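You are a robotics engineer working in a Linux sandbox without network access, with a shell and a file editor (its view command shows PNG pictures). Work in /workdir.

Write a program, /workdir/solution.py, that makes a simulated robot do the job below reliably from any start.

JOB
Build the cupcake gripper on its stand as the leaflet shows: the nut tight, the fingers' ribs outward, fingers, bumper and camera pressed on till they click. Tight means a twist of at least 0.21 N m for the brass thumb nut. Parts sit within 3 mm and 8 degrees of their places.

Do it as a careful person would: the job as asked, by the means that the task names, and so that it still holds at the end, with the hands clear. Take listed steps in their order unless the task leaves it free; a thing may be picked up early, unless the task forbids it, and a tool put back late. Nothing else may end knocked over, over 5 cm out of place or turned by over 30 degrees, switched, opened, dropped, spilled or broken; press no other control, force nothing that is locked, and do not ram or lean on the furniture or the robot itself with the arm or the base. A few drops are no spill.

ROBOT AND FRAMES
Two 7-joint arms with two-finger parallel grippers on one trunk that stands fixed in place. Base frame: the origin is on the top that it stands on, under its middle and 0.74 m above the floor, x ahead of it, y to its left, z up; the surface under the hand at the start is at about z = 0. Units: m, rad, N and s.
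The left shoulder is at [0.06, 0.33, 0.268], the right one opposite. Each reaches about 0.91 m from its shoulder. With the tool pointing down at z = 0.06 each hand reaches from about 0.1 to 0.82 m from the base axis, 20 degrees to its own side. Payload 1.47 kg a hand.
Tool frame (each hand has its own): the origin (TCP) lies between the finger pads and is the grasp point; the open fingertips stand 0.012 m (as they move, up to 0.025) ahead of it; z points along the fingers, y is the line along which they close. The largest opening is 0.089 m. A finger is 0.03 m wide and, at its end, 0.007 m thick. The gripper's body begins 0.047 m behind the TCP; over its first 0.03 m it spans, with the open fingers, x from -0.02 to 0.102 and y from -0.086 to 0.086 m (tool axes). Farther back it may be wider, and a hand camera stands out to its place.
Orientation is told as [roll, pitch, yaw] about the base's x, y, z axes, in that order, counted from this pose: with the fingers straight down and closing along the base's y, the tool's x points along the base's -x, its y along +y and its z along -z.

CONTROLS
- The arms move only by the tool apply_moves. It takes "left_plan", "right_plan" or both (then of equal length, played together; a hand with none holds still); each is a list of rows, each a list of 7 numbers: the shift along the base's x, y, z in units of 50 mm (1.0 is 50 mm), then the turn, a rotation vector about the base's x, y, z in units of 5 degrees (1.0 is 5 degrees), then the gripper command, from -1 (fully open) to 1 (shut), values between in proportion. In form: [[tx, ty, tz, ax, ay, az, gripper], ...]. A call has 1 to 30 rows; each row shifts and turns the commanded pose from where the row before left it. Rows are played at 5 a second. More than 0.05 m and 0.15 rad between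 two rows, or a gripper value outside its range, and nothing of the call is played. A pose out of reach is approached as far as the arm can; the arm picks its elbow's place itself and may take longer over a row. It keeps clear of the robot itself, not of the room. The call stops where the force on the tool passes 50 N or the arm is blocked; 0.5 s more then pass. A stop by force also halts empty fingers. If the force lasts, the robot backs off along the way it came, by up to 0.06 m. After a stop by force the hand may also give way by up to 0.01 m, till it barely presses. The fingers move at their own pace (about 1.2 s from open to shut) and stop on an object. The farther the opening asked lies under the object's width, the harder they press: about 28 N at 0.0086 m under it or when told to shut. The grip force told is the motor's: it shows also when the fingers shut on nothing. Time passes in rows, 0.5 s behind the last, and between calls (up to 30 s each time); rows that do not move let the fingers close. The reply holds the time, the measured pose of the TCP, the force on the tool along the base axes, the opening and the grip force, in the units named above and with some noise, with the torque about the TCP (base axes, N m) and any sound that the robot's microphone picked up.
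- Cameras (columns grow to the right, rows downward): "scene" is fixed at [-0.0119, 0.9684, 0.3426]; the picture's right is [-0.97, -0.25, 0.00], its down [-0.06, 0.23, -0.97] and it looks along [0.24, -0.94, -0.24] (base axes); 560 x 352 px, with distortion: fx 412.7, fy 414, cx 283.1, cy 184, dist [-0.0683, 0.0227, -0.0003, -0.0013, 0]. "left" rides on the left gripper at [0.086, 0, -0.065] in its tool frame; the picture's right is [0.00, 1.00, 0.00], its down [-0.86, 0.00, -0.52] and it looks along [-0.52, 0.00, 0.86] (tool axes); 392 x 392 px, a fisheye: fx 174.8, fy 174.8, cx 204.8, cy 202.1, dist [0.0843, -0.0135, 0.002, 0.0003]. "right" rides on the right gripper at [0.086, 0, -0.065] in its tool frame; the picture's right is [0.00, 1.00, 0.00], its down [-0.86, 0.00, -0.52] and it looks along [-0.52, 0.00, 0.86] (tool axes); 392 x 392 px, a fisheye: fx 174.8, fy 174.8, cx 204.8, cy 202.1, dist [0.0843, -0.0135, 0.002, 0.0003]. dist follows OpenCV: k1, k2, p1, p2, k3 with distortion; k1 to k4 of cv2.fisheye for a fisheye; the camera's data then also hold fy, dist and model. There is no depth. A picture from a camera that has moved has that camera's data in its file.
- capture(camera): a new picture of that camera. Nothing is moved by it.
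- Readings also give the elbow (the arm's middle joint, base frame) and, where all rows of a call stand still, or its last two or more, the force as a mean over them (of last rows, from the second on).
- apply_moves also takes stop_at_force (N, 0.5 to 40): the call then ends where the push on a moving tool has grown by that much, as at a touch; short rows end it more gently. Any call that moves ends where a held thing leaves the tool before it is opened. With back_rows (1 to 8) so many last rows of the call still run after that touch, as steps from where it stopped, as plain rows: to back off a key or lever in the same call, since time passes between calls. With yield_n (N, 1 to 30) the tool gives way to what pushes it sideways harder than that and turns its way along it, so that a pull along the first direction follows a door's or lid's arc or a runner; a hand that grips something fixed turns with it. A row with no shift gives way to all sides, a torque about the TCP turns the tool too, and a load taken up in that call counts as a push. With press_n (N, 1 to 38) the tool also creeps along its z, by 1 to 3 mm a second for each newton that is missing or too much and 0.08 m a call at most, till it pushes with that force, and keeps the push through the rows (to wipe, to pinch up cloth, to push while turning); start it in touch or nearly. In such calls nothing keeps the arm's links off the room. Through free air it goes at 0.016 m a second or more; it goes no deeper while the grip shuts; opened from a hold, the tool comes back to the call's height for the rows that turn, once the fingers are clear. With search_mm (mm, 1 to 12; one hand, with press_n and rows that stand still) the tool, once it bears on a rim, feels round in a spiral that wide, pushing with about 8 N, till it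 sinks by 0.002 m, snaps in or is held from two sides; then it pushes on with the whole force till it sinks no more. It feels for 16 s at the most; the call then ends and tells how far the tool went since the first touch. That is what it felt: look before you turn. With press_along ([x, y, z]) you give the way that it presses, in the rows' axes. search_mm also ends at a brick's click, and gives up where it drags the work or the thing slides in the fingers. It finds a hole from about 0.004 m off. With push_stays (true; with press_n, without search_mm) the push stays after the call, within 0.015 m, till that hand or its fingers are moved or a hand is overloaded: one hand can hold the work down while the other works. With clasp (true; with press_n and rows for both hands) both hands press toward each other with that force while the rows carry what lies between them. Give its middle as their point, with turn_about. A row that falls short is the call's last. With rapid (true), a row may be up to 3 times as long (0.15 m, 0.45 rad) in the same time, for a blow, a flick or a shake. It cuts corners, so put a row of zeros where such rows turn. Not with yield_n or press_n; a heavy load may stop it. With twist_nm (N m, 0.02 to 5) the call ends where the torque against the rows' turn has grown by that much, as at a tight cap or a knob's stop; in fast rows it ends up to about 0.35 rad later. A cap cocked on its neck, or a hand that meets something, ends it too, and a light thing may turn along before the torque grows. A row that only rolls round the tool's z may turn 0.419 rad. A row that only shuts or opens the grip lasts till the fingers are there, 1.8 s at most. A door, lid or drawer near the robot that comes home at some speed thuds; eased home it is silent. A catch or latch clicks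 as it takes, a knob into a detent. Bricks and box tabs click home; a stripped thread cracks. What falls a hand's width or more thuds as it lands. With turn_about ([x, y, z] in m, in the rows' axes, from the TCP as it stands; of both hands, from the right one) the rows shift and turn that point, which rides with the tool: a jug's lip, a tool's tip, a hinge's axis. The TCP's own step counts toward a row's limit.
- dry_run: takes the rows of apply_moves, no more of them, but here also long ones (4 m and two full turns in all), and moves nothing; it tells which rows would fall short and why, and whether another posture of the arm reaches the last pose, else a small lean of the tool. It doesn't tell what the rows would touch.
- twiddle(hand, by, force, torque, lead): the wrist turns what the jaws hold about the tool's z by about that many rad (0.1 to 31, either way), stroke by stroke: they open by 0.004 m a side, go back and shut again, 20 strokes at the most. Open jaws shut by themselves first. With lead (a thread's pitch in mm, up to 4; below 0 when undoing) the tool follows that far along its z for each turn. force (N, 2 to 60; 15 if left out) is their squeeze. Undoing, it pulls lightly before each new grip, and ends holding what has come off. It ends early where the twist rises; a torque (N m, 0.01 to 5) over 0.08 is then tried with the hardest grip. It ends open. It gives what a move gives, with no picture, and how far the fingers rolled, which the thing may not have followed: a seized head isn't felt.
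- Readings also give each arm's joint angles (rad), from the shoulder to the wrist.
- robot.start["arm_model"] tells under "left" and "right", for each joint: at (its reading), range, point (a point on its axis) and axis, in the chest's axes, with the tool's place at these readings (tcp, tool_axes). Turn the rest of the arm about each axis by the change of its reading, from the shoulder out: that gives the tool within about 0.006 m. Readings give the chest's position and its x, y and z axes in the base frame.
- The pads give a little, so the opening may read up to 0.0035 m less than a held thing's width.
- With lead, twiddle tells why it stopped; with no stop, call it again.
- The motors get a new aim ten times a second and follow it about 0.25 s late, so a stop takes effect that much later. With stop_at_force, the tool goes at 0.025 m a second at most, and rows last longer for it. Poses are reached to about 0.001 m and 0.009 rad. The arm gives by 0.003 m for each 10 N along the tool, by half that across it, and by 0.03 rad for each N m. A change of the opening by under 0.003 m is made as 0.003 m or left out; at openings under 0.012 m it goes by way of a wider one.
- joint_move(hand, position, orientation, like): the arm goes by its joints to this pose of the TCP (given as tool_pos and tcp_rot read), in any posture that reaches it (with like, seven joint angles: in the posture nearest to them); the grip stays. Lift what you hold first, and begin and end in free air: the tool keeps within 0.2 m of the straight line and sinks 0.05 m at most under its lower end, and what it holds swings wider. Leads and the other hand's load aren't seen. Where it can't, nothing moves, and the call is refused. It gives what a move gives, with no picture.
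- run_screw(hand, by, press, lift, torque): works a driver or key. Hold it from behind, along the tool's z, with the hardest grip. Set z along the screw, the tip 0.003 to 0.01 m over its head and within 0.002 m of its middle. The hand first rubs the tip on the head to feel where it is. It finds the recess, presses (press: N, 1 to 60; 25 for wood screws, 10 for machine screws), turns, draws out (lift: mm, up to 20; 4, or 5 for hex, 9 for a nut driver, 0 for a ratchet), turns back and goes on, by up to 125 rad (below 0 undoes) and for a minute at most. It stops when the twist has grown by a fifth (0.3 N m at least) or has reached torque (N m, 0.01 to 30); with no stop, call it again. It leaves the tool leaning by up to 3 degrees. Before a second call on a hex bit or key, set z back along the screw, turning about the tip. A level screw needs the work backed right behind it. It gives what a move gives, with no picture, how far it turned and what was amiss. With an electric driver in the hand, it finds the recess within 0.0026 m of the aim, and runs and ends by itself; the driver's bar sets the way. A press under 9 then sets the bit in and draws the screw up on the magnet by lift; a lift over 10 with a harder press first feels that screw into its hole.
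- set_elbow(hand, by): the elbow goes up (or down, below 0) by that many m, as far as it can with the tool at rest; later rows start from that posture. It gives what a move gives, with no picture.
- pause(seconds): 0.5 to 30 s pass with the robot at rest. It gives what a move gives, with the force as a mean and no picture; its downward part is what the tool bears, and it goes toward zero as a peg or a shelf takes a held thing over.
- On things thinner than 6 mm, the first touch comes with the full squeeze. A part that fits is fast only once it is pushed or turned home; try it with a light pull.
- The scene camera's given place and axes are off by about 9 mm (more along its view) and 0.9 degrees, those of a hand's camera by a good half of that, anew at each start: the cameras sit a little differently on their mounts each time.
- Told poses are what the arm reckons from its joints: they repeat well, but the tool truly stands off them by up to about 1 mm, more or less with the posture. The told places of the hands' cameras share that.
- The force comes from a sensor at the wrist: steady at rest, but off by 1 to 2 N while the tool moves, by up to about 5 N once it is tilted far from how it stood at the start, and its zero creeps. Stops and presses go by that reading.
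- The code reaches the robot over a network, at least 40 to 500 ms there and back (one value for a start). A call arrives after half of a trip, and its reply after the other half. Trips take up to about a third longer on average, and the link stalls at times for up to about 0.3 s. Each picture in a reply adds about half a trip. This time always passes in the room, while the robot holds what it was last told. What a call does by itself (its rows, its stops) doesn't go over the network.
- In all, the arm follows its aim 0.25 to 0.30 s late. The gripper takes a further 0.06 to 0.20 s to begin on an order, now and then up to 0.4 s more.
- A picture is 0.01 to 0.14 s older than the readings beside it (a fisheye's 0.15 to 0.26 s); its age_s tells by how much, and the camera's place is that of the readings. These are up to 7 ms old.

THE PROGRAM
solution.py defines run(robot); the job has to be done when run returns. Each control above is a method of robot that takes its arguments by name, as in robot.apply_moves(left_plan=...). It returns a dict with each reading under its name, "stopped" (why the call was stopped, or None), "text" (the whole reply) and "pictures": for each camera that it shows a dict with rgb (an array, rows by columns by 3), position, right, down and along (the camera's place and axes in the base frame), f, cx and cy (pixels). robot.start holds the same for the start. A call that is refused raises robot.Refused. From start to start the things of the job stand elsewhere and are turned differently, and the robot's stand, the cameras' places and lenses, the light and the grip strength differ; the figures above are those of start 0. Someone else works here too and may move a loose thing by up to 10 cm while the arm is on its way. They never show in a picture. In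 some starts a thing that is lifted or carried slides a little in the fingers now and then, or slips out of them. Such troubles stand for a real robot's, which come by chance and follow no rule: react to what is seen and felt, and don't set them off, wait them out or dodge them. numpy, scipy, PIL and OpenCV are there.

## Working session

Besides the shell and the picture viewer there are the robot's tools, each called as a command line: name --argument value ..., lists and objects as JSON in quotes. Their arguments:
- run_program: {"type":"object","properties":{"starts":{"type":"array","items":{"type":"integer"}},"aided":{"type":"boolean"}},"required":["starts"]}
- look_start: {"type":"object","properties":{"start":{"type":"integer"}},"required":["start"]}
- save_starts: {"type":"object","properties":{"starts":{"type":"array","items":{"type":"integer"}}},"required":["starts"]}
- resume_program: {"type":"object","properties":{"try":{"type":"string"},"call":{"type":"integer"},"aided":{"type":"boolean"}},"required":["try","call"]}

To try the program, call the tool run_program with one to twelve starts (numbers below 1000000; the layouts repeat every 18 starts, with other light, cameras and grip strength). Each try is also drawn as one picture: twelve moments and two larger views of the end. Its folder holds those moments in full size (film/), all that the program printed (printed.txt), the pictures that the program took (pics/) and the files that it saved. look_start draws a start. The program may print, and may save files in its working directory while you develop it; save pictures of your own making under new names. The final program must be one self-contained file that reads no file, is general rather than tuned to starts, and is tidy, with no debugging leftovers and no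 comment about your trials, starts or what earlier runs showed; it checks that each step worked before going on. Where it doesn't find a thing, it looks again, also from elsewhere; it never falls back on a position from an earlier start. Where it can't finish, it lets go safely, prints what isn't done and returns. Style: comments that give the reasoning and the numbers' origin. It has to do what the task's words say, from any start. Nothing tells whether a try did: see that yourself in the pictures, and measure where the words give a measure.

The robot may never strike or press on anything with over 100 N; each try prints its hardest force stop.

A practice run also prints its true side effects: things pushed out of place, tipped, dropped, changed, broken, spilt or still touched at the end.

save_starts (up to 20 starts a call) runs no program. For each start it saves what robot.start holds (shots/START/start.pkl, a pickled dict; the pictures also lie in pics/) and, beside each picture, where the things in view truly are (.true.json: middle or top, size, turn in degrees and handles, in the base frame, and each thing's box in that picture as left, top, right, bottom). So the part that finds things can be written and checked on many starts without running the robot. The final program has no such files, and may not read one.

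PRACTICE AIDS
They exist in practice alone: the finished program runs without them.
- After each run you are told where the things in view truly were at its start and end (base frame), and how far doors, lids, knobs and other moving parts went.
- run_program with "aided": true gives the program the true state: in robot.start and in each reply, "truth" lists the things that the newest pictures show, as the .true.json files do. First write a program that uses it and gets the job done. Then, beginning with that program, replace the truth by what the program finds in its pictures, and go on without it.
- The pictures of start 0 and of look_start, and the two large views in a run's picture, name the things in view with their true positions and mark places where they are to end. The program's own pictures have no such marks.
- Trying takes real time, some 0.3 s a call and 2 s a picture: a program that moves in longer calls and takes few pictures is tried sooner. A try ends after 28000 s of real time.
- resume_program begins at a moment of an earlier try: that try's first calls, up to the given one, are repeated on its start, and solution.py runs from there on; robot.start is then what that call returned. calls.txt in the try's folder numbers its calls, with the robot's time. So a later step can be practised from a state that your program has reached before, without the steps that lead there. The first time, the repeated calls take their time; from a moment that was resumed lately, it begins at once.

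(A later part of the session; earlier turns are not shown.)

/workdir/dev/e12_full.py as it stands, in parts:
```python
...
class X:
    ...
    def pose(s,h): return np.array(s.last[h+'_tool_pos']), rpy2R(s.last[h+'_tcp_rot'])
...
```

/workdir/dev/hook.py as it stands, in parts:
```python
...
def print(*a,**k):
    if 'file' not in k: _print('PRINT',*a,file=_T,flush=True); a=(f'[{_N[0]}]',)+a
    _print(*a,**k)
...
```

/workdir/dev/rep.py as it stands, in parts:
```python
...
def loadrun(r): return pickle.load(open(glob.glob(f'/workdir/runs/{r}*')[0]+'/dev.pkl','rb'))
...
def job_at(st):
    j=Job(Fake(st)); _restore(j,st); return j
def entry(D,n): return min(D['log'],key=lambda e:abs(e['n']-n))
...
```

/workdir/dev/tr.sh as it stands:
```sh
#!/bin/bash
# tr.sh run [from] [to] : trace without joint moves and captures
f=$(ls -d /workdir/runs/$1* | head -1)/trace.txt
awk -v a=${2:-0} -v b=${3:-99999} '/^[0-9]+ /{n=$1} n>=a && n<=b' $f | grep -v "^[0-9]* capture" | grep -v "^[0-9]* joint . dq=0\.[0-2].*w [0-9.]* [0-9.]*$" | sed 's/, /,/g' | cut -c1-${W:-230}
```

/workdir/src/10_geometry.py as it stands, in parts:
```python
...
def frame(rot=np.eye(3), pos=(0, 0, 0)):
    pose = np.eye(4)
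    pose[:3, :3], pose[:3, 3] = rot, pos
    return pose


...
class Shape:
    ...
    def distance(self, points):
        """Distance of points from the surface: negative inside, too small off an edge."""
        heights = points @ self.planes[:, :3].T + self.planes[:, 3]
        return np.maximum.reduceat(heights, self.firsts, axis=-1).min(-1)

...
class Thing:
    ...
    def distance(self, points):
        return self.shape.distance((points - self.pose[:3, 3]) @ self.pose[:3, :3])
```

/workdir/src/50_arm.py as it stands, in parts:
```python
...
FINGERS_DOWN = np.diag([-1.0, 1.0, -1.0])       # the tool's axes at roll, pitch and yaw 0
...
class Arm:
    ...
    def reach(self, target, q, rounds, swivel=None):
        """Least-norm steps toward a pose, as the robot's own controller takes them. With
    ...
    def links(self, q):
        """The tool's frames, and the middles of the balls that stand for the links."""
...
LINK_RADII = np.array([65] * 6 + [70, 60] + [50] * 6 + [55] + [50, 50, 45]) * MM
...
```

```bash
cd /workdir && W=200 dev/tr.sh 018_start10 180 235 | sed 's/ r \[[^]]*\]//; s/Tz [-0-9.]*//' | grep -v "^[0-9]* joint"
```

```text
180 apply r stop_a=5 n=4 d=[0.7,0.4,-32.1] g=1.0 p [615.8,-39.6,129.3] F [-0.5,-0.2,0.5]  w 24.0 28.1
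181 apply r stop_a=5 n=2 d=[0.0,-0.0,0.6] g=1.0 p [615.9,-39.6,130.5] F [-0.8,0.4,0.8]  w 24.0 27.7
182 apply r stop_a=5 n=2 d=[-0.1,-0.0,-0.6] g=1.0 p [616.1,-39.5,129.2] F [-0.2,-0.3,0.6]  w 24.0 27.9
    HELD mount@[612.5,-39.7,107.3] y0 r0 d0.00 tilt0  truth[1.5,-0.3,0.7] yaw0.0 tilt0
184 apply r stop_a=4 n=10 d=[-0.3,-0.1,-21.3] g=1.0 p [616.2,-38.7,121.7] F [-0.6,-0.1,2.6]  w 24.0 27.5 stopped in row 7 (right hand): FORCE
185 apply r press_=[0,0,-1] press_=8 n=6 d=[0.0,0.0,0.0] g=1.0 p [616.7,-38.8,120.2] F [0.0,-0.1,6.1]  w 24.0 27.8
186 apply r press_=[0,0,-1] press_=10 search=3 n=6 d=[0.0,0.0,0.0] g=1.0 p [614.7,-39.6,108.8] F [-1.1,-0.2,1.9]  w 24.0 27.8 the right tool went since the first touch: [-0.0
187 apply r n=3 d=[0.0,0.0,0.0] g=0.11 p [614.7,-39.6,108.9] F [-0.7,-0.3,0.6]  w 40.1 0.1
188 apply r n=5 d=[0.0,0.0,60.0] g=0.11 p [614.9,-39.5,168.3] F [-0.6,0.3,0.6]  w 40.1 0.1
INSPECT True mount@[612.4,-39.7,87.0] y-0 r0 d0.17 [0.9 1. ]  truth[-0.4,-0.3,-0.0] yaw0.0 tilt0 hub hub@[570.1,-39.5,73.5] y-0 r0 d0.16  truth[-0.1,-0.5,0.5] yaw180.0 tilt0
STATE 189 mount
192 apply r n=3 d=[0.0,0.0,0.0] g=-0.35 p [806.3,-124.8,126.3] F [-0.3,0.5,1.2]  w 60.0 0.0
CHOSE mount@[900.3,-153.6,19.0] y87 r0 d0.20 right pinch2 lean45 open70 cost2.5/1.1 final=False goal[580.0,142.8,0.0] cpu33
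197 apply r n=3 d=[0.0,0.0,0.0] g=-0.59 p [849.5,-150.7,76.4] F [-0.8,0.3,0.9]  w 70.8 0.0
    ~ mount@[902.3,-152.3,19.0] y85 r0 d0.16 by 3.0  truth[-2.3,-1.7,0.0] yaw87.0 tilt0
199 apply r stop_a=5 n=5 d=[35.0,-0.0,-34.2] g=-0.59 p [873.7,-166.1,83.9] F [-0.8,0.4,1.0]  w 70.8 0.1 the right forearm leant on something,up to 46 N hardest press of bas
200 apply r n=4 d=[-23.0,18.3,-7.8] g=-0.59 p [850.5,-147.7,76.4] F [-1.2,0.3,1.2]  w 70.8 0.2 hardest press of base,trunk or arm so far: 50 N stops so far: 1
    ~ mount@[905.0,-153.2,19.0] y86 r0 d0.16 by 3.1  truth[-5.0,-0.8,-0.0] yaw87.0 tilt0
PRINT Trying again: the hand touched something on its way in.
STATE 201 mount
CHOSE mount@[905.0,-153.2,19.0] y86 r0 d0.16 right pinch2 lean45 open70 cost1.9/0.8 final=False goal[581.4,142.4,0.0] cpu37
    ~ mount@[900.2,-154.3,19.0] y87 r0 d0.17 by 5.4  truth[-0.2,0.3,0.0] yaw87.0 tilt0
PRINT Trying again: the mount is not where it was.
STATE 204 mount
CHOSE mount@[900.2,-154.3,19.0] y87 r0 d0.17 right pinch2 lean45 open70 cost2.3/0.8 final=False goal[581.4,142.4,0.0] cpu41
    ~ mount@[899.9,-153.4,19.0] y87 r0 d0.17 by 1.0  truth[0.1,-0.6,0.0] yaw87.0 tilt0
208 apply r stop_a=5 n=5 d=[32.4,-0.2,-34.8] g=-0.59 p [869.6,-163.3,76.4] F [-0.8,0.4,0.9]  w 70.8 0.1 the right forearm leant on something,up to 38 N hardest press of base
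209 apply r n=3 d=[-24.3,12.9,-3.1] g=-0.59 p [845.0,-149.9,72.3] F [-0.8,0.1,1.7]  w 70.8 0.1 hardest press of base,trunk or arm so far: 53 N stops so far: 2
    ~ mount@[901.0,-154.1,19.0] y86 r0 d0.16 by 1.8  truth[-1.0,0.1,0.0] yaw87.0 tilt0
PRINT Trying again: the hand touched something on its way in.
STATE 210 mount
CHOSE mount@[901.0,-154.1,19.0] y86 r0 d0.16 right pinch2 lean55 open70 cost3.3/1.2 final=False goal[580.0,142.8,0.0] cpu48
    ~ mount@[901.3,-154.6,19.0] y86 r0 d0.16 by 0.6  truth[-1.3,0.6,0.0] yaw87.0 tilt0
213 apply r stop_a=5 n=5 d=[39.6,-3.9,-27.6] g=-0.59 p [866.6,-167.0,75.7] F [-0.9,-0.1,1.4]  w 70.8 0.1 the right forearm leant on something,up to 34 N hardest press of base,
214 apply r n=4 d=[-26.5,16.9,-11.7] g=-0.59 p [840.3,-150.1,64.0] F [-0.9,0.1,1.1]  w 70.8 0.0 hardest press of base,trunk or arm so far: 55 N stops so far: 3
    ~ mount@[900.9,-154.4,19.0] y87 r0 d0.16 by 1.0  truth[-0.9,0.4,0.0] yaw87.0 tilt0
PRINT Trying again: the hand touched something on its way in.
STATE 215 mount
CHOSE mount@[900.9,-154.4,19.0] y87 r0 d0.16 right pinch2 lean65 open70 cost2.9/1.3 final=False goal[580.0,142.8,0.0] cpu57
    ~ mount@[897.4,-155.1,19.0] y86 r0 d0.16 by 3.8  truth[2.6,1.1,0.0] yaw87.0 tilt0
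219 apply r stop_a=5 n=4 d=[39.0,-3.7,-21.9] g=-0.59 p [871.7,-154.5,30.2] F [-1.1,0.0,1.6]  w 70.8 0.0 hardest press of base,trunk or arm so far: 55 N stops so far: 3
220 apply r stop_a=5 n=2 d=[1.0,0.9,2.2] g=-0.59 p [872.4,-153.6,32.4] F [-0.9,-0.1,1.3]  w 70.8 0.0 hardest press of base,trunk or arm so far: 55 N stops so far: 3
221 apply r stop_a=5 n=6 d=[11.1,-0.6,-5.1] g=-0.59 p [884.3,-153.0,58.6] F [-1.4,-0.1,1.5]  w 70.8 0.1 the right forearm leant on something,up to 58 N hardest press of base
222 apply r n=5 d=[-55.1,2.1,-6.0] g=-0.59 p [828.2,-151.1,52.3] F [-1.3,0.0,1.6]  w 70.8 0.1 hardest press of base,trunk or arm so far: 58 N stops so far: 4
    ~ mount@[900.6,-154.0,19.0] y86 r0 d0.17 by 3.5  truth[-0.6,0.0,0.0] yaw87.0 tilt0
PRINT Trying again: the hand touched something on its way in.
STATE 223 mount
PRINT Trying again: no untried grip is left for the mount.
STATE 227 mount
CHOSE mount@[900.5,-153.5,19.0] y86 r0 d0.20 right pinch2 lean45 open70 cost2.0/1.1 final=False goal[580.0,142.8,0.0] cpu76
    ~ mount@[903.3,-152.6,19.0] y86 r0 d0.16 by 3.2  truth[-3.3,-1.4,-0.0] yaw87.0 tilt0
232 apply r stop_a=5 n=5 d=[36.1,-1.2,-33.8] g=-0.59 p [887.9,-153.5,51.5] F [-1.5,-0.1,1.2]  w 70.8 0.1 the right forearm leant on something,up to 45 N hardest press of bas
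233 apply r stop_a=5 n=2 d=[-2.4,2.1,-9.3] g=-0.59 p [887.7,-153.1,69.1] F [-1.3,0.1,1.2]  w 70.8 0.1 the right forearm leant on something,up to 53 N hardest press of base,
234 apply r n=4 d=[-36.1,3.8,7.0] g=-0.59 p [851.4,-149.3,76.6] F [-0.9,-0.1,1.5]  w 70.8 0.0 hardest press of base,trunk or arm so far: 58 N stops so far: 5
    ~ mount@[903.5,-153.1,19.0] y86 r0 d0.16 by 0.9  truth[-3.5,-0.9,-0.0] yaw87.0 tilt0
PRINT Trying again: the hand touched something on its way in.
STATE 235 mount
CHOSE mount@[903.5,-153.1,19.0] y86 r0 d0.16 right pinch2 lean45 open70 cost1.8/0.8 final=False goal[581.4,142.4,0.0] cpu81
```

```bash
cd /workdir && ls runs/018_start10 runs/018_start10/film; cat src/20_shapes.py; cat src/50_arm.py
```

```text
runs/018_start10:
calls.txt
dev.pkl
film
film.png
pics
printed.txt
solution.py
trace.txt

runs/018_start10/film:
00_0s.png
01_25s.png
02_48s.png
03_88s.png
04_119s.png
05_153s.png
06_191s.png
07_241s.png
08_298s.png
09_401s.png
10_506s.png
11_615s.png


# --------------------------------------------------------------------------
# The things. Sizes are in mm, measured on the parts, the stand and the robot.
# Each part's frame has its origin under its middle, z up as it sits when built.
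# --------------------------------------------------------------------------

HOLE_PITCH = 152 / 12 * MM  # the stand's 152 mm plate has 12 x 12 holes
PLATE_TOP = 12 * MM
SLOT_RADIUS = 45 * MM       # of the hub's four slots, and so of mounts and fingers
PEG_RADIUS = 80 * MM        # of the camera's peg

# The stand's x axis runs along its bracket, over a corner of the plate.
BRACKET = box((0, 92), (-12.5, 12.5), (34, 40), 'metal')
STAND = Shape(slab([(107.8, 0), (0, 107.8), (-107.8, 0), (0, -107.8)], (0, 12), 2, 'metal'),
              rod(35, (12, 20), 'metal'), rod(25, (20, 50), 'metal'), rod(32, (50, 66), 'metal'),
              rod(11.3, (66, 80), 'metal', sides=4), rod(4, (80, 122), 'metal', sides=8),
              BRACKET, rod(4, (40, 50), 'metal', at=(80, 0), sides=8))
BOARD = Shape(box((-112, 112), (-33, 33), (0, 15), 'wood'))
# The leaflet is a tent; its x axis points from its front foot to its back.
LEAFLET = Shape(slab([(0, 0), (193, 0), (193, 265), (186, 265)], (-210, 210), 1, 'white'))
# Behind the leaflet the table ends; a higher bench with tools on it follows (same frame).
BENCH = Shape(box((250, 1000), (-1200, 1200), (0, 120), 'wood'), box((520, 1000), (-1200, 1200), (120, 400), 'wood'))

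HUB = Shape(box((-62.5, 62.5), (-17, 17), (0, 15), 'orange'),
            box((-17, 17), (-62.5, 62.5), (0, 15), 'orange'),
            rod(40.5, (0, 15), 'orange', sides=4))
MOUNT = Shape(box((-9, 9), (-6, 6), (0, 13), 'white'),             # peg for the hub's slot
              box((-13, 13), (-11.75, 11.75), (13, 29), 'white'),  # body
              box((-28, -13), (-6, 6), (13, 19), 'white'),         # tongue, under the disc
              box((-6, 6), (-4, 4), (29, 38), 'white'),            # peg for the finger
              box((13, 22.5), (-3, 3), (18, 24), 'brass'))         # hose fitting
DISC = Shape(rod(28, (0, 9), 'red', sides=32))
NUT = Shape(rod(9, (0, 6), 'brass'), rod(14.6, (6, 16), 'brass'))
BUMPER = Shape(rod(16, (0, 17), 'green'))
CAMERA = Shape(rod(12, (0, 37), 'black'), rod(8.5, (37, 43), 'metal', sides=12))
# A finger bends toward -x; these are (z, smooth side, tips of the ribs).
FINGER_PROFILE = [(11, -12, 10.5), (45, -12, 3.7), (60, -13.8, -0.5), (77, -17.3, -5.8)]
FINGER = Shape(box((-12, 12), (-12, 12), (0, 11), 'black'),
               *[slab([(a[1], a[0]), (a[2], a[0]), (b[1], b[0]), (b[2], b[0])], (-10, 10), 1, 'blue')
                 for a, b in zip(FINGER_PROFILE, FINGER_PROFILE[1:])])

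# The robot's camera mast between the arms, and an arm's foot and column.
MAST = Shape(rod(52, (0, 45), 'black', sides=12), box((-40, 40), (-35, 35), (45, 80), 'black'),
             box((-105, 70), (-32, 32), (75, 115), 'black'),
             slab([(-12, 110), (38, 110), (-155, 830), (-205, 830)], (-22, 22), 1, 'black'),
             box((-260, -60), (-90, 90), (760, 950), 'black'))
COLUMN = Shape(rod(63, (0, 10), 'white', sides=16), rod(47, (10, 330), 'white', sides=16),
               box((-95, -40), (-15, 15), (15, 50), 'white'))

# The gripper in its tool frame, and one jaw with its links, counted from the pad's tip.
OPEN = 0.0887
CAMERA_AT = np.array([86, 0, -65]) * MM
PAD_HALF_WIDTH, PAD_LENGTH = 15 * MM, 37 * MM
PALM = Shape(Piece([(x * sx, y * sy, z) for x, y, z in ((24, 49, -49), (35, 49, -135), (37, 38, -160))
                    for sx in (-1, 1) for sy in (-1, 1)], 'white'),
             box((-58, -30), (-16, 16), (-119, -83), 'black'),
             slab([(73, -78), (101, -63), (113, -85), (86, -100)], (-18, 18), 1, 'black'),
             slab([(36, -128), (36, -117), (80, -88), (86, -98)], (-12, 12), 1, 'black'))
BARE_PALM = Shape(PALM.pieces[0])        # without the camera
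JAW = Shape(slab([(0, 0), (7, 0), (11, -37), (0, -37)], (-15, 15), 0, 'black'),
            Piece([(s * x, y, z) for x, y, z in ((15, 0, -37), (15, 14, -37), (15, 22, -50), (15, 0, -54),
                                                 (8, 46, -74), (8, 42, -84)) for s in (-1, 1)], 'black'))


def tip_ahead(opening):
    """How far the fingertips stand ahead of the TCP: they swing on 55 mm links."""
    return np.sqrt(0.055 ** 2 - (opening / 2 - 0.0089) ** 2) - 0.030


def jaw_frames(opening):
    return [frame(np.diag([side, side, 1.0]), (0, side * opening / 2, tip_ahead(opening)))
            for side in (1, -1)]


def gripper_things(tool, opening, palm=PALM):
    return [Thing(palm, tool)] + [Thing(JAW, tool @ jaw) for jaw in jaw_frames(opening)]


# --------------------------------------------------------------------------
# The arms: kinematics, and room to move
# --------------------------------------------------------------------------

FINGERS_DOWN = np.diag([-1.0, 1.0, -1.0])       # the tool's axes at roll, pitch and yaw 0
LIMIT_MARGIN = 0.15     # rad; nearer to a joint's end the arm swings its elbow about


class Arm:
    """One arm as the chain of joint axes in robot.start. All methods take stacks of postures."""

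    def __init__(self, start, hand):
        model = start['arm_model'][hand]
        chest = frame(np.array(start['chest axes']).T, start['chest position'])
        self.at = np.array(model['at'])
        self.low, self.high = np.array(model['range']).T + [[LIMIT_MARGIN], [-LIMIT_MARGIN]]
        self.low[3] = 0.55      # the elbow is straight at 0.40
        self.low[5] = 0.2       # the wrist at 0; bent the other way, the camera comes near the forearm
        self.points = carried(chest, np.array(model['point']))
        self.axes = np.array([chest[:3, :3] @ unit(a) for a in model['axis']])
        self.tool = chest @ frame(np.array(model['tool_axes']).T, model['tcp'])
        self.crosses = np.array([np.cross(np.eye(3), a) for a in self.axes])
        self.shoulder = self.points[0]

    def chain(self, q):
        """The tool's frames, and a point on each joint's axis and that axis."""
        q = np.atleast_2d(q)
        sines, versines = np.sin(q - self.at)[..., None, None], 1 - np.cos(q - self.at)[..., None, None]
        turns = np.eye(3) + sines * self.crosses + versines * (self.crosses @ self.crosses)
        link = np.tile(np.eye(4), (len(q), 1, 1))
        points, axes = np.empty((2, len(q), 7, 3))
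        for j in range(7):
            points[:, j], axes[:, j] = carried(link, self.points[j:j + 1])[:, 0], link[:, :3, :3] @ self.axes[j]
            link[:, :3, :3] = link[:, :3, :3] @ turns[:, j]
            link[:, :3, 3] = points[:, j] - link[:, :3, :3] @ self.points[j]
        return link @ self.tool, points, axes

    def reach(self, target, q, rounds, swivel=None):
        """Least-norm steps toward a pose, as the robot's own controller takes them. With
        `swivel`, the spare freedom draws the third joint there. Gives postures and which are good."""
        q = np.array(q, float)
        for done in range(rounds):
            tool, points, axes = self.chain(q)
            error = np.hstack([target[:3, 3] - tool[:, :3, 3], 0.3 * Rotation.from_matrix(
                target[:3, :3] @ tool[:, :3, :3].transpose(0, 2, 1)).as_rotvec()])
            jacobian = np.concatenate([np.cross(axes, tool[:, None, :3, 3] - points), 0.3 * axes], 2)
            step = np.zeros_like(q)
            if swivel is not None and done < rounds - 6:
                step[:, 2] = 0.5 * (swivel - q[:, 2])
            square = jacobian.transpose(0, 2, 1) @ jacobian + 1e-4 * np.eye(6)
            step += (jacobian @ np.linalg.solve(square, (error - (step[:, None] @ jacobian)[:, 0])[..., None]))[..., 0]
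            q += step / np.maximum(1, abs(step).max(1, keepdims=True) / 0.4)
        if swivel is not None:
            q = wrap(q - (self.low + self.high) / 2) + (self.low + self.high) / 2
        return q, (np.linalg.norm(error, axis=1) < MM) & self.allows(q)

    def allows(self, q):
        return ((q > self.low) & (q < self.high)).all(-1)

    def azimuth(self, point):
        """The first joint's angle that faces a point."""
        return np.arctan2(point[1] - self.shoulder[1], point[0] - self.shoulder[0]) * np.sign(self.axes[0, 2])

    def postures(self, target):
        """Postures for a pose, the most natural first: elbow up, wrist straight, joints off their ends."""
        wrist = target[:3, 3] - 0.247 * target[:3, 2]       # the wrist's axis lies 76 mm beside this
        if np.linalg.norm(wrist - self.shoulder) > 0.73:
            return np.zeros((0, 7))
        seeds = np.array([[self.azimuth(wrist), 0.1, swivel, 1.9, roll, 1.1, 0]
                          for swivel in (0, -0.7, 0.7, -1.4, 1.4) for roll in (0, -1.5, 1.5, 3)])
        tool = self.chain(seeds)[0]
        seeds[:, 6] = np.arctan2(tool[:, :3, 1] @ target[:3, 0], tool[:, :3, 0] @ target[:3, 0])
        seeds[:, 6] *= np.sign(self.axes[6] @ self.tool[:3, 2])
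        q, good = self.reach(target, seeds, 30, swivel=seeds[:, 2])
        q = q[good][np.unique(q[good].round(1), axis=0, return_index=True)[1]]
        return q[np.argsort(self.strain(q))]

    def strain(self, q):
        room = np.minimum(q - self.low, self.high - q)
        return abs(q[..., 2]) + 0.5 * abs(q[..., 4]) + 0.1 * abs(q[..., 6]) + 3 * np.maximum(0, 0.4 - room).sum(-1)

    def follow(self, q, poses):
        """The postures that straight moves through these poses lead to from each of q,
        as [pose, q], and which of q get through."""
        trail, good = [], np.ones(len(q), bool)
        for pose in poses:
            moved, fine = self.reach(pose, q, 5)
            good &= fine & (abs(moved - q).max(1) < 0.4)
            q = moved
            trail.append(q)
        return np.array(trail), good

    def links(self, q):
        """The tool's frames, and the middles of the balls that stand for the links."""
        tool, points, axes = self.chain(q)
        along = ((points[:, 3] - points[:, 4]) * axes[:, 4]).sum(1, keepdims=True)
        bend = points[:, 4] + along * axes[:, 4]            # where the forearm turns onto its axis
        heel = tool[:, :3, 3] - 0.247 * tool[:, :3, 2]
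        stretches = ((points[:, 1], points[:, 2], 6), (points[:, 3], bend, 2), (0.8 * bend + 0.2 * points[:, 4], points[:, 4], 7),
                     (heel, points[:, 6], 3))
        return tool, np.concatenate([np.linspace(a, b, n, axis=1) for a, b, n in stretches], axis=1)


# Upper arm, elbow, forearm, wrist.
LINK_RADII = np.array([65] * 6 + [70, 60] + [50] * 6 + [55] + [50, 50, 45]) * MM
UPPER_ARM, FOREARM_ON = slice(0, 6), slice(6, None)
ARMS_APART = 30 * MM     # the robot's own guard stops an arm about this far from the other
LINK_BALL = Shape(rod(55, (-50, 50), 'white', sides=8))

PALM_SKIN = PALM.skin(18 * MM)
JAW_SKINS = JAW.pieces[0].skin(6 * MM), JAW.pieces[1].skin(14 * MM)


def hand_points(opening):
    """Points on the gripper (tool frame) and their radii; the sparse ones have 3 mm to spare."""
    pads, links = (np.vstack([carried(jaw, skin) for jaw in jaw_frames(opening)]) for skin in JAW_SKINS)
    points = np.vstack([pads, links, PALM_SKIN])
    return points, np.where(np.arange(len(points)) < len(pads), 0, 3 * MM)


def gaps(points, radii, things, enough=0.04, table=True):
    """For each set of balls [set, ball], its least distance from the things and the table."""
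    radii = np.broadcast_to(radii, points.shape[:2])
    least = np.minimum((points[..., 2] - radii).min(1) if table else np.full(len(points), enough), enough)
    low, high, widest = points.min((0, 1)), points.max((0, 1)), radii.max()
    for thing in things:
        middle, reach = thing.middle, thing.shape.radius + enough
        if np.linalg.norm(middle - middle.clip(low, high)) < reach + widest:
            near = ((points - middle) ** 2).sum(-1) < (reach + radii) ** 2
            np.minimum.at(least, np.nonzero(near)[0], thing.distance(points[near]) - radii[near])
    return least


def ball_gaps(points, radii, others, other_radii):
    """The same against other balls [set, ball]."""
    squares = (points ** 2).sum(-1)[..., None] + (others ** 2).sum(-1)[:, None] - 2 * points @ others.transpose(0, 2, 1)
    return (np.sqrt(squares.clip(0)) - radii[:, None] - other_radii).min((1, 2))


def straight(a, b, step=0.01, angle=0.08):
    """Poses on the straight way from a to b, without a."""
    twist = rotation_between(a, b)
    shift = b[:3, 3] - a[:3, 3]
    count = max(1, int(np.ceil(max(np.linalg.norm(shift) / step, np.linalg.norm(twist) / angle) - 1e-6)))
    return [frame(turn(t * twist) @ a[:3, :3], a[:3, 3] + t * shift) for t in np.arange(1, count + 1) / count]


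def through(poses, step=0.01):
    """Poses along a chain of straight ways, with its start."""
    return np.array([poses[0]] + [p for a, b in zip(poses, poses[1:]) for p in straight(a, b, step)])


class Room:
    """What one arm, with its hand at an opening and perhaps a load, has to keep clear of."""

    def __init__(self, arm, things, opening, load=None, other_arm=None):
        self.arm, self.things, self.other_arm = arm, things, other_arm
        self.points, self.radii = hand_points(opening)
        # The robot won't bring its hand right up to its own body.
        self.hand, self.hand_radii = self.points[::2], self.radii[::2] + 7 * MM
        if load is not None:
            self.points, self.radii = np.vstack([self.points, load]), np.r_[self.radii, np.zeros(len(load))]

    def hand_gaps(self, tools):
        return np.minimum(gaps(carried(tools, self.points), self.radii, self.things),
                          gaps(carried(tools, self.hand), self.hand_radii, ROBOT_BODY, table=False))

    def body_gaps(self, q):
        """The links against the things, and links and hand against the arms."""
        tool, balls = self.arm.links(q)
        hand, radii = carried(tool, self.hand), self.hand_radii
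        least = np.minimum.reduce([
            gaps(balls[:, FOREARM_ON], LINK_RADII[FOREARM_ON], self.things),
            gaps(balls[:, UPPER_ARM], LINK_RADII[UPPER_ARM],
                 [t for t in self.things if np.linalg.norm(t.pose[:2, 3] - self.arm.shoulder[:2]) > 0.02]),
            ball_gaps(hand, radii, balls[:, :12], LINK_RADII[:12] - 10 * MM),
            ball_gaps(balls[:, 13:], LINK_RADII[13:], balls[:, :3], LINK_RADII[:3])])
        if self.other_arm is not None:
            others, other_radii = self.other_arm
            least = np.minimum(least, ball_gaps(np.hstack([balls, hand]), np.r_[LINK_RADII, radii],
                                                others[None], other_radii))
        return least

    def allows(self, q, ends):
        """Which postures keep the hand 30 mm clear, and the links 5 mm. Over one of the `ends`
        (tool, hand's gap, links' gap) that has less, it need only get better by 1 mm for each
        5 mm that the hand goes aside; a turn counts by what it moves 0.1 m away."""
        tools, for_hand, for_links = self.arm.chain(q)[0], 0.03, 5 * MM
        for end, hand_gap, body_gap in ends:
            aside = np.linalg.norm(tools[:, :2, 3] - end[:2, 3], axis=1) \
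                + 0.1 * Rotation.from_matrix(tools[:, :3, :3] @ end[:3, :3].T).magnitude()
            for_hand = np.minimum(for_hand, hand_gap - 2 * MM + aside / 5)
            for_links = np.minimum(for_links, body_gap - 2 * MM + aside / 5)
        return (self.hand_gaps(tools) > for_hand) & (self.body_gaps(q) > for_links)

    def is_free(self, a, b, ends):
        """Whether the straight way in joint space is allowed. Most bad ways fail on a coarse first pass."""
        q = np.linspace(a, b, int(abs(b - a).max() / 0.025) + 5)
        return self.allows(q[2::5], ends).all() and self.allows(q, ends).all()

    def stops(self, q, goal, directions):
        """Postures for a way that begins or ends at q: along straight lines from there, and
        drawn in toward a high posture."""
        tool, stops = self.arm.chain(q)[0][0], []
        for direction in directions:
            trail, _ = self.arm.follow([q], [shifted(tool, far * direction) for far in np.arange(1, 13) * 0.02])
            stops += list(trail[2::3, 0])
        for first, last in ((q[0], q[6]), (q[0], goal[6]), (0.0, q[6])):
            high = np.array([first, *HIGH_POSTURE, last])
            stops += [high, (q + high) / 2]
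        return [stop for stop in stops if self.arm.allows(stop)]

    def ends(self, *postures):
        q = np.array(postures)
        tools = self.arm.chain(q)[0]
        return list(zip(tools, self.hand_gaps(tools), self.body_gaps(q)))

    def route(self, start, goal):
        """Postures from start to goal between which the joints can move straight, or None.
        If rising won't get the hand out of a tight spot, it may slant off to any side."""
        ends = self.ends(start, goal)
        for directions in ([EZ], [EZ] + [turn(a * EZ) @ unit((2, 0, 1)) for a in np.arange(0, 360, 45) * DEG]):
            stops = np.array(self.stops(start, goal, directions) + self.stops(goal, goal, directions))
            way = self.shortest(np.vstack([start, goal, stops[self.allows(stops, ends)]]), ends)
            if way is not None:
                return way
        return None

    def way_out(self, start):
        """Postures that lead out of a tight spot. Each step is the best of 80 small random ones:
        the roomiest, and the nearest to the high posture."""
        way, ends, chance = [start], self.ends(start), np.random.default_rng()
        high = np.array([0, *HIGH_POSTURE, start[6]])
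        for _ in range(60):
            trials = way[-1] + chance.normal(0, 0.03, (80, 7)) * (1, 1, 1, 1, 2, 2, 2)
            trials = trials[self.arm.allows(trials) & self.allows(trials, ends)]
            if len(trials):
                room = self.hand_gaps(self.arm.chain(trials)[0]) + self.body_gaps(trials)
                best = trials[np.argmax(room - 0.1 * np.linalg.norm(trials - high, axis=1))]
                if len(way) > 1 and self.is_free(way[-2], best, ends):
                    way[-1] = best
                elif self.is_free(way[-1], best, ends):
                    way.append(best)
        return way

    def shortest(self, nodes, ends):
        """The shortest free way from the first posture to the second by way of the others.
        A leg is only checked when a shortest way wants it."""
        lengths = np.linalg.norm((nodes[:, None] - nodes) * (1, 1, 0.7, 0.7, 0.4, 0.4, 0.25), axis=2) + 0.15
        checked = set()
        for _ in range(400):
            before = dijkstra(lengths, indices=0, return_predecessors=True)[1]
            if before[1] < 0:
                return None
            way = [1]
            while way[0]:
                way.insert(0, before[way[0]])
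            for i, j in zip(way, way[1:]):
                if (i, j) not in checked and not self.is_free(nodes[i], nodes[j], ends):
                    lengths[i, j] = lengths[j, i] = np.inf
                    break
                checked.add((i, j))
            else:
                return nodes[way]
        return None


# Joints 2 to 6 with the fingers down, 0.4 m up: drawn in to 0.3 m from the shoulder, and
# 0.42 m out, where the elbow doesn't stand back toward the other arm.
HIGH_POSTURE = [-0.6, 0, 2.05, 0, 1.69]
IDLE_POSTURE = [-0.1, 0, 1.6, 0, 1.7]
```

View /workdir/runs/018_start10/film/08_298s.png

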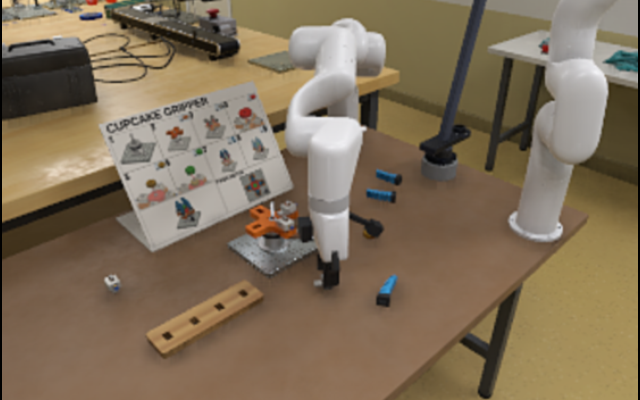

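```bash
cd /workdir && cat dev/rep.py; cat tmp/meet.py | head -40; grep -n "^199 \|^208 \|^221 " runs/018_start10/trace.txt | cut -c1-500
```

```text
exec(open('/workdir/dev/load.py').read())
import time
_h=open('/workdir/dev/hook.py').read(); exec(_h[_h.index('def _restore'):_h.index('def _after')]); exec(_h[_h.index('def _ps'):_h.index('def _saw')])
def loadrun(r): return pickle.load(open(glob.glob(f'/workdir/runs/{r}*')[0]+'/dev.pkl','rb'))
class Fake:
    class Refused(Exception): pass
    def __init__(s,st): s.start={**st['reading'],**st['start']}
def job_at(st):
    j=Job(Fake(st)); _restore(j,st); return j
def entry(D,n): return min(D['log'],key=lambda e:abs(e['n']-n))
def replay(e):
    j=job_at(e['state']); j.robot.capture=lambda camera:{'pictures':{camera:e['pic']}}
    return j,j.view(e['hand'])
def panel(s,things,N=300,gain=1.0):
    z=max(1,round(N/s.patch.size)); a=cv2.resize(overlay(s.patch,things,zoom=z+1,gain=gain),(N,N),interpolation=cv2.INTER_AREA)
    e=np.zeros((s.patch.size,)*2+(3,)); e[...,1]=s.evidence[...,0]; e[...,2]=s.evidence[...,-1] if len(s.paints)>1 else 0; e[...,0]=0.6*(1-s.weight[...,0])
    return [a,cv2.resize((e*255).astype('u1'),(N,N),interpolation=cv2.INTER_NEAREST)]
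def lab(im,t):
    im=np.ascontiguousarray(im); cv2.putText(im,t,(3,14),0,0.45,(255,255,255),1); return im
def truth_parts(e,name=None):
    return [Part(*truepose(t),0) for t in e['truth'] or [] if 'leaf' not in t['name'] and 'board' not in t['name'] and (name is None or truepose(t)[0].name==name)]
exec(open('dev/rep.py').read())
import re
for f in sorted(glob.glob('runs/01[6-9]*/trace.txt')+glob.glob('runs/0[2-9]*/trace.txt')):
    L=open(f).read().split('\n'); D=None; lastq={}
    for l in L:
        m=re.match(r'(\d+) joint (.) .*q=(\[.*?\]) p',l)
        if m: lastq[m[2]]=eval(m[3])
        m=re.match(r'(\d+) apply (.) .* p (\[.*?\]) r (\[.*?\]) .* w ([0-9.]+) .*would meet (.*?);',l)
        if not m: continue
        D=D or pickle.load(open(f.replace('trace.txt','dev.pkl'),'rb'))
        n=int(m[1]); e=entry(D,n); j=job_at(e['state']); hand='left' if m[2]=='l' else 'right'; oth=HANDS[1-HANDS.index(hand)]
        T=frame(Rotation.from_euler('xyz',np.radians(eval(m[4]))).as_matrix()@FINGERS_DOWN,np.array(eval(m[3]))/1000)
        arm=j.body.arms[hand]; q,ok=arm.reach(T,[lastq[m[2]]],20)
        tool,balls=arm.links(q); H=carried(tool[0],hand_points(float(m[5])/1000)[0])
        ob,orad=j.body.balls(oth,j.body.joints(oth))
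        d=np.linalg.norm(balls[0][:,None]-ob,axis=2)-LINK_RADII[:,None]-orad; a,b=np.unravel_index(d.argmin(),d.shape)
        dh=np.linalg.norm(H[:,None]-ob,axis=2)-orad
        col=[(round(1000*(t.distance(balls[0,6:])-LINK_RADII[6:]).min()),6+int((t.distance(balls[0,6:])-LINK_RADII[6:]).argmin()),round(1000*t.distance(H).min())) for t in ROBOT_BODY]
        print(f[5:15],n,hand,m[6],'| link',a,b,round(d.min()*1000),(balls[0,a]*1000).round(),(ob[b]*1000).round(),'hand',round(dh.min()*1000),'body',col,j.body.joints(oth).round(1))
258:199 apply r stop_a=5 n=5 d=[35.0, -0.0, -34.2] g=-0.59 p [873.7, -166.1, 83.9] r [-0.2, -46.4, -4.4] F [-0.8, 0.4, 1.0] Tz -0.05 w 70.8 0.1 the right forearm leant on something, up to 46 N hardest press of base, trunk or arm so far: 50 N stops so far: 1 stopped in row 3 (right hand): the arm was blocked (upper arm on something outside)
276:208 apply r stop_a=5 n=5 d=[32.4, -0.2, -34.8] g=-0.59 p [869.6, -163.3, 76.4] r [0.1, 46.0, 176.8] F [-0.8, 0.4, 0.9] Tz -0.05 w 70.8 0.1 the right forearm leant on something, up to 38 N hardest press of base, trunk or arm so far: 53 N stops so far: 2 stopped in row 4 (right hand): the arm was blocked (upper arm on something outside)
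299:221 apply r stop_a=5 n=6 d=[11.1, -0.6, -5.1] g=-0.59 p [884.3, -153.0, 58.6] r [-0.2, 66.2, 176.4] F [-1.4, -0.1, 1.5] Tz 0.01 w 70.8 0.1 the right forearm leant on something, up to 58 N hardest press of base, trunk or arm so far: 58 N stops so far: 4 stopped in row 6 (right hand): the arm was blocked (forearm on something outside)
```

```bash
cd /workdir && export OMP_NUM_THREADS=1 && cat > tmp/lean.py <<'E'
exec(open('dev/rep.py').read())
import re,sys
f='runs/018_start10/trace.txt'
L=open(f).read().split('\n'); D=loadrun('018_start10'); lastq={}
for l in L:
    m=re.match(r'(\d+) joint (.) .*q=(\[.*?\]) p',l)
    if m: lastq[m[2]]=eval(m[3])
    m=re.match(r'(\d+) apply (.) .* p (\[.*?\]) r (\[.*?\]) .* w ([0-9.]+) .*blocked (.*)',l)
    if not m: continue
    n=int(m[1]); e=entry(D,n); j=job_at(e['state']); hand='left' if m[2]=='l' else 'right'
    T=frame(Rotation.from_euler('xyz',np.radians(eval(m[4]))).as_matrix()@FINGERS_DOWN,np.array(eval(m[3]))/1000)
    arm=j.body.arms[hand]; q,ok=arm.reach(T,[lastq[m[2]]],20)
    tool,balls=arm.links(q)
    print(n,m[6],q.round(2))
    for t,nm in ((j.scene.leaflet,'leaf'),(j.scene.stand,'stand')):
        d=t.distance(balls[0])-LINK_RADII; print('  ',nm,d.argmin(),round(d.min()*1000),(balls[0,d.argmin()]*1000).round())
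    if n==199:
        print((balls[0]*1000).round().tolist())
        print('leaf',j.scene.leaflet.pose.round(3)); 
        for t in e['truth'] or []: print(t)
for t in D['end'] if isinstance(D['end'],list) else []: print(t)
E
python3 tmp/lean.py; python3 - <<'E'
import json,glob
for f in sorted(glob.glob('/workdir/shots/10/*/*.true.json')+glob.glob('/workdir/shots/10/*.true.json')):
    d=json.load(open(f)); print(f)
    for t in (d if isinstance(d,list) else d.get('things',d)): 
        if 'leaf' in str(t) or 'stand' in str(t): print(t)
E
```

```text
199 (upper arm on something outside) [[-0.04  1.17  0.47  1.   -1.36  0.47 -1.99]]
   leaf 6 41 [ 349. -318.  338.]
   stand 16 103 [ 731. -154.  221.]
[[60.0, -330.0, 268.0], [114.0, -332.0, 291.0], [168.0, -335.0, 313.0], [222.0, -337.0, 336.0], [276.0, -339.0, 359.0], [330.0, -341.0, 381.0], [349.0, -318.0, 338.0], [394.0, -339.0, 398.0], [449.0, -315.0, 365.0], [486.0, -299.0, 342.0], [522.0, -283.0, 320.0], [559.0, -267.0, 298.0], [596.0, -251.0, 276.0], [632.0, -235.0, 254.0], [669.0, -219.0, 232.0], [695.0, -152.0, 254.0], [731.0, -154.0, 221.0], [766.0, -157.0, 187.0]]
leaf [[ 0.023  1.     0.     0.571]
 [-1.     0.023  0.    -0.211]
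 [ 0.     0.     1.     0.   ]
 [ 0.     0.     0.     1.   ]]
{'name': 'orange cross hub', 'centre': [0.57, -0.04, 0.074], 'size': [0.126, 0.126, 0.015], 'yaw': 180.0, 'tilt': 0, 'foot_top_z': [0.066, 0.081]}
{'name': 'white finger mount', 'centre': [0.57, 0.001, 0.087], 'size': [0.051, 0.024, 0.038], 'yaw': 90.0, 'tilt': 0, 'foot_top_z': [0.068, 0.106]}
{'name': 'white finger mount', 'centre': [0.9, -0.154, 0.019], 'size': [0.051, 0.024, 0.038], 'yaw': 87.0, 'tilt': 0, 'foot_top_z': [0.0, 0.038]}
{'name': 'white finger mount', 'centre': [0.529, -0.04, 0.087], 'size': [0.051, 0.024, 0.038], 'yaw': -180.0, 'tilt': 0, 'foot_top_z': [0.068, 0.106]}
{'name': 'white finger mount', 'centre': [0.612, -0.04, 0.087], 'size': [0.051, 0.024, 0.038], 'yaw': 0.0, 'tilt': 0, 'foot_top_z': [0.068, 0.106]}
{'name': 'red clamp disc', 'centre': [0.19, -0.291, 0.005], 'size': [0.056, 0.056, 0.009], 'yaw': 53.0, 'tilt': 0, 'foot_top_z': [0.0, 0.009]}
{'name': 'brass thumb nut', 'centre': [0.382, 0.079, 0.008], 'size': [0.03, 0.028, 0.016], 'yaw': 57.0, 'tilt': 0, 'foot_top_z': [0.0, 0.016]}
{'name': 'green palm bumper', 'centre': [0.334, -0.143, 0.009], 'size': [0.032, 0.032, 0.017], 'yaw': 175.0, 'tilt': 0, 'foot_top_z': [0.0, 0.017]}
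{'name': 'black camera', 'centre': [0.341, -0.059, 0.012], 'size': [0.024, 0.024, 0.043], 'yaw': -174.0, 'tilt': 90, 'foot_top_z': [0.0, 0.024]}
{'name': 'blue finger', 'centre': [0.502, 0.236, 0.011], 'size': [0.029, 0.024, 0.078], 'yaw': -59.0, 'tilt': 92, 'foot_top_z': [-0.002, 0.024]}
{'name': 'blue finger', 'centre': [0.143, -0.07, 0.011], 'size': [0.029, 0.024, 0.078], 'yaw': 17.0, 'tilt': 92, 'foot_top_z': [-0.002, 0.024]}
{'name': 'blue finger', 'centre': [0.233, -0.017, 0.011], 'size': [0.029, 0.024, 0.078], 'yaw': 35.0, 'tilt': 92, 'foot_top_z': [-0.002, 0.024]}
{'name': 'blue finger', 'centre': [0.396, -0.036, 0.011], 'size': [0.029, 0.024, 0.078], 'yaw': -177.0, 'tilt': 92, 'foot_top_z': [-0.002, 0.024]}
{'name': 'parts board', 'centre': [0.805, 0.05, 0.008], 'size': [0.224, 0.066, 0.015], 'yaw': 180.0, 'tilt': 0, 'foot_top_z': [0.0, 0.015]}
{'name': 'cupcake gripper leaflet', 'centre': [0.572, -0.312, 0.133], 'size': [0.42, 0.193, 0.265], 'yaw': -180.0, 'tilt': 0, 'foot_top_z': [0.0, 0.265]}
208 (upper arm on something outside) [[-0.06  1.18  0.49  1.02 -1.38  0.46  1.15]]
   leaf 6 38 [ 350. -321.  337.]
   stand 16 100 [ 727. -155.  214.]
213 (upper arm on something outside) [[-0.13  1.18  0.61  1.11 -2.    0.5   1.65]]
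   leaf 6 24 [ 349. -339.  339.]
   stand 16 73 [ 701. -152.  184.]
221 (forearm on something outside) [[ 0.23  1.24 -0.06  0.88 -2.02  0.25  2.2 ]]
   leaf 14 65 [ 673. -202.  199.]
   stand 15 42 [ 659. -140.  158.]
233 (forearm on something outside) [[ 0.21  1.23  0.02  0.88 -0.74  0.32 -2.25]]
   leaf 6 68 [ 347. -269.  316.]
   stand 14 95 [ 673. -198.  206.]
241 (forearm on something outside) [[ 0.23  1.25 -0.04  0.87 -0.65  0.3   0.86]]
   leaf 14 69 [ 673. -196.  197.]
   stand 14 93 [ 673. -196.  197.]
248 (upper arm on something outside) [[-0.07  1.18  0.49  1.05 -1.89  0.43  1.63]]
   leaf 6 34 [ 350. -325.  336.]
   stand 16 80 [ 708. -152.  184.]
254 (forearm on something outside) [[ 0.27  1.26 -0.12  0.87 -1.95  0.25  2.18]]
   leaf 14 67 [ 672. -196.  195.]
   stand 15 35 [ 660. -133.  154.]
267 (forearm on something outside) [[ 0.2   1.22  0.02  0.92 -0.72  0.29 -2.28]]
   leaf 14 64 [ 671. -204.  200.]
   stand 14 101 [ 671. -204.  200.]
278 (forearm on something outside) [[ 0.21  1.24 -0.01  0.89 -0.71  0.29  0.88]]
   leaf 14 65 [ 672. -202.  198.]
   stand 14 99 [ 672. -202.  198.]
285 (upper arm on something outside) [[-0.01  1.19  0.4   1.   -1.8   0.39  1.6 ]]
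   leaf 6 41 [ 351. -313.  331.]
   stand 15 80 [ 672. -145.  210.]
292 (forearm on something outside) [[ 0.26  1.26 -0.12  0.86 -1.91  0.25  2.16]]
   leaf 14 69 [ 673. -196.  197.]
   stand 15 34 [ 662. -132.  159.]
/workdir/shots/10/pics/000_left.true.json
{'name': 'cupcake gripper leaflet', 'centre': [0.572, -0.312, 0.133], 'size': [0.42, 0.193, 0.265], 'yaw': -180.0, 'tilt': 0, 'foot_top_z': [0.0, 0.265], 'box': [-10, 145, 123, 338]}
/workdir/shots/10/pics/000_right.true.json
{'name': 'cupcake gripper leaflet', 'centre': [0.572, -0.312, 0.133], 'size': [0.42, 0.193, 0.265], 'yaw': -180.0, 'tilt': 0, 'foot_top_z': [0.0, 0.265], 'box': [38, 137, 186, 328]}
/workdir/shots/10/pics/000_scene.true.json
{'name': 'cupcake gripper leaflet', 'centre': [0.572, -0.312, 0.133], 'size': [0.42, 0.193, 0.265], 'yaw': -180.0, 'tilt': 0, 'foot_top_z': [0.0, 0.265], 'box': [84, 71, 256, 222]}
```

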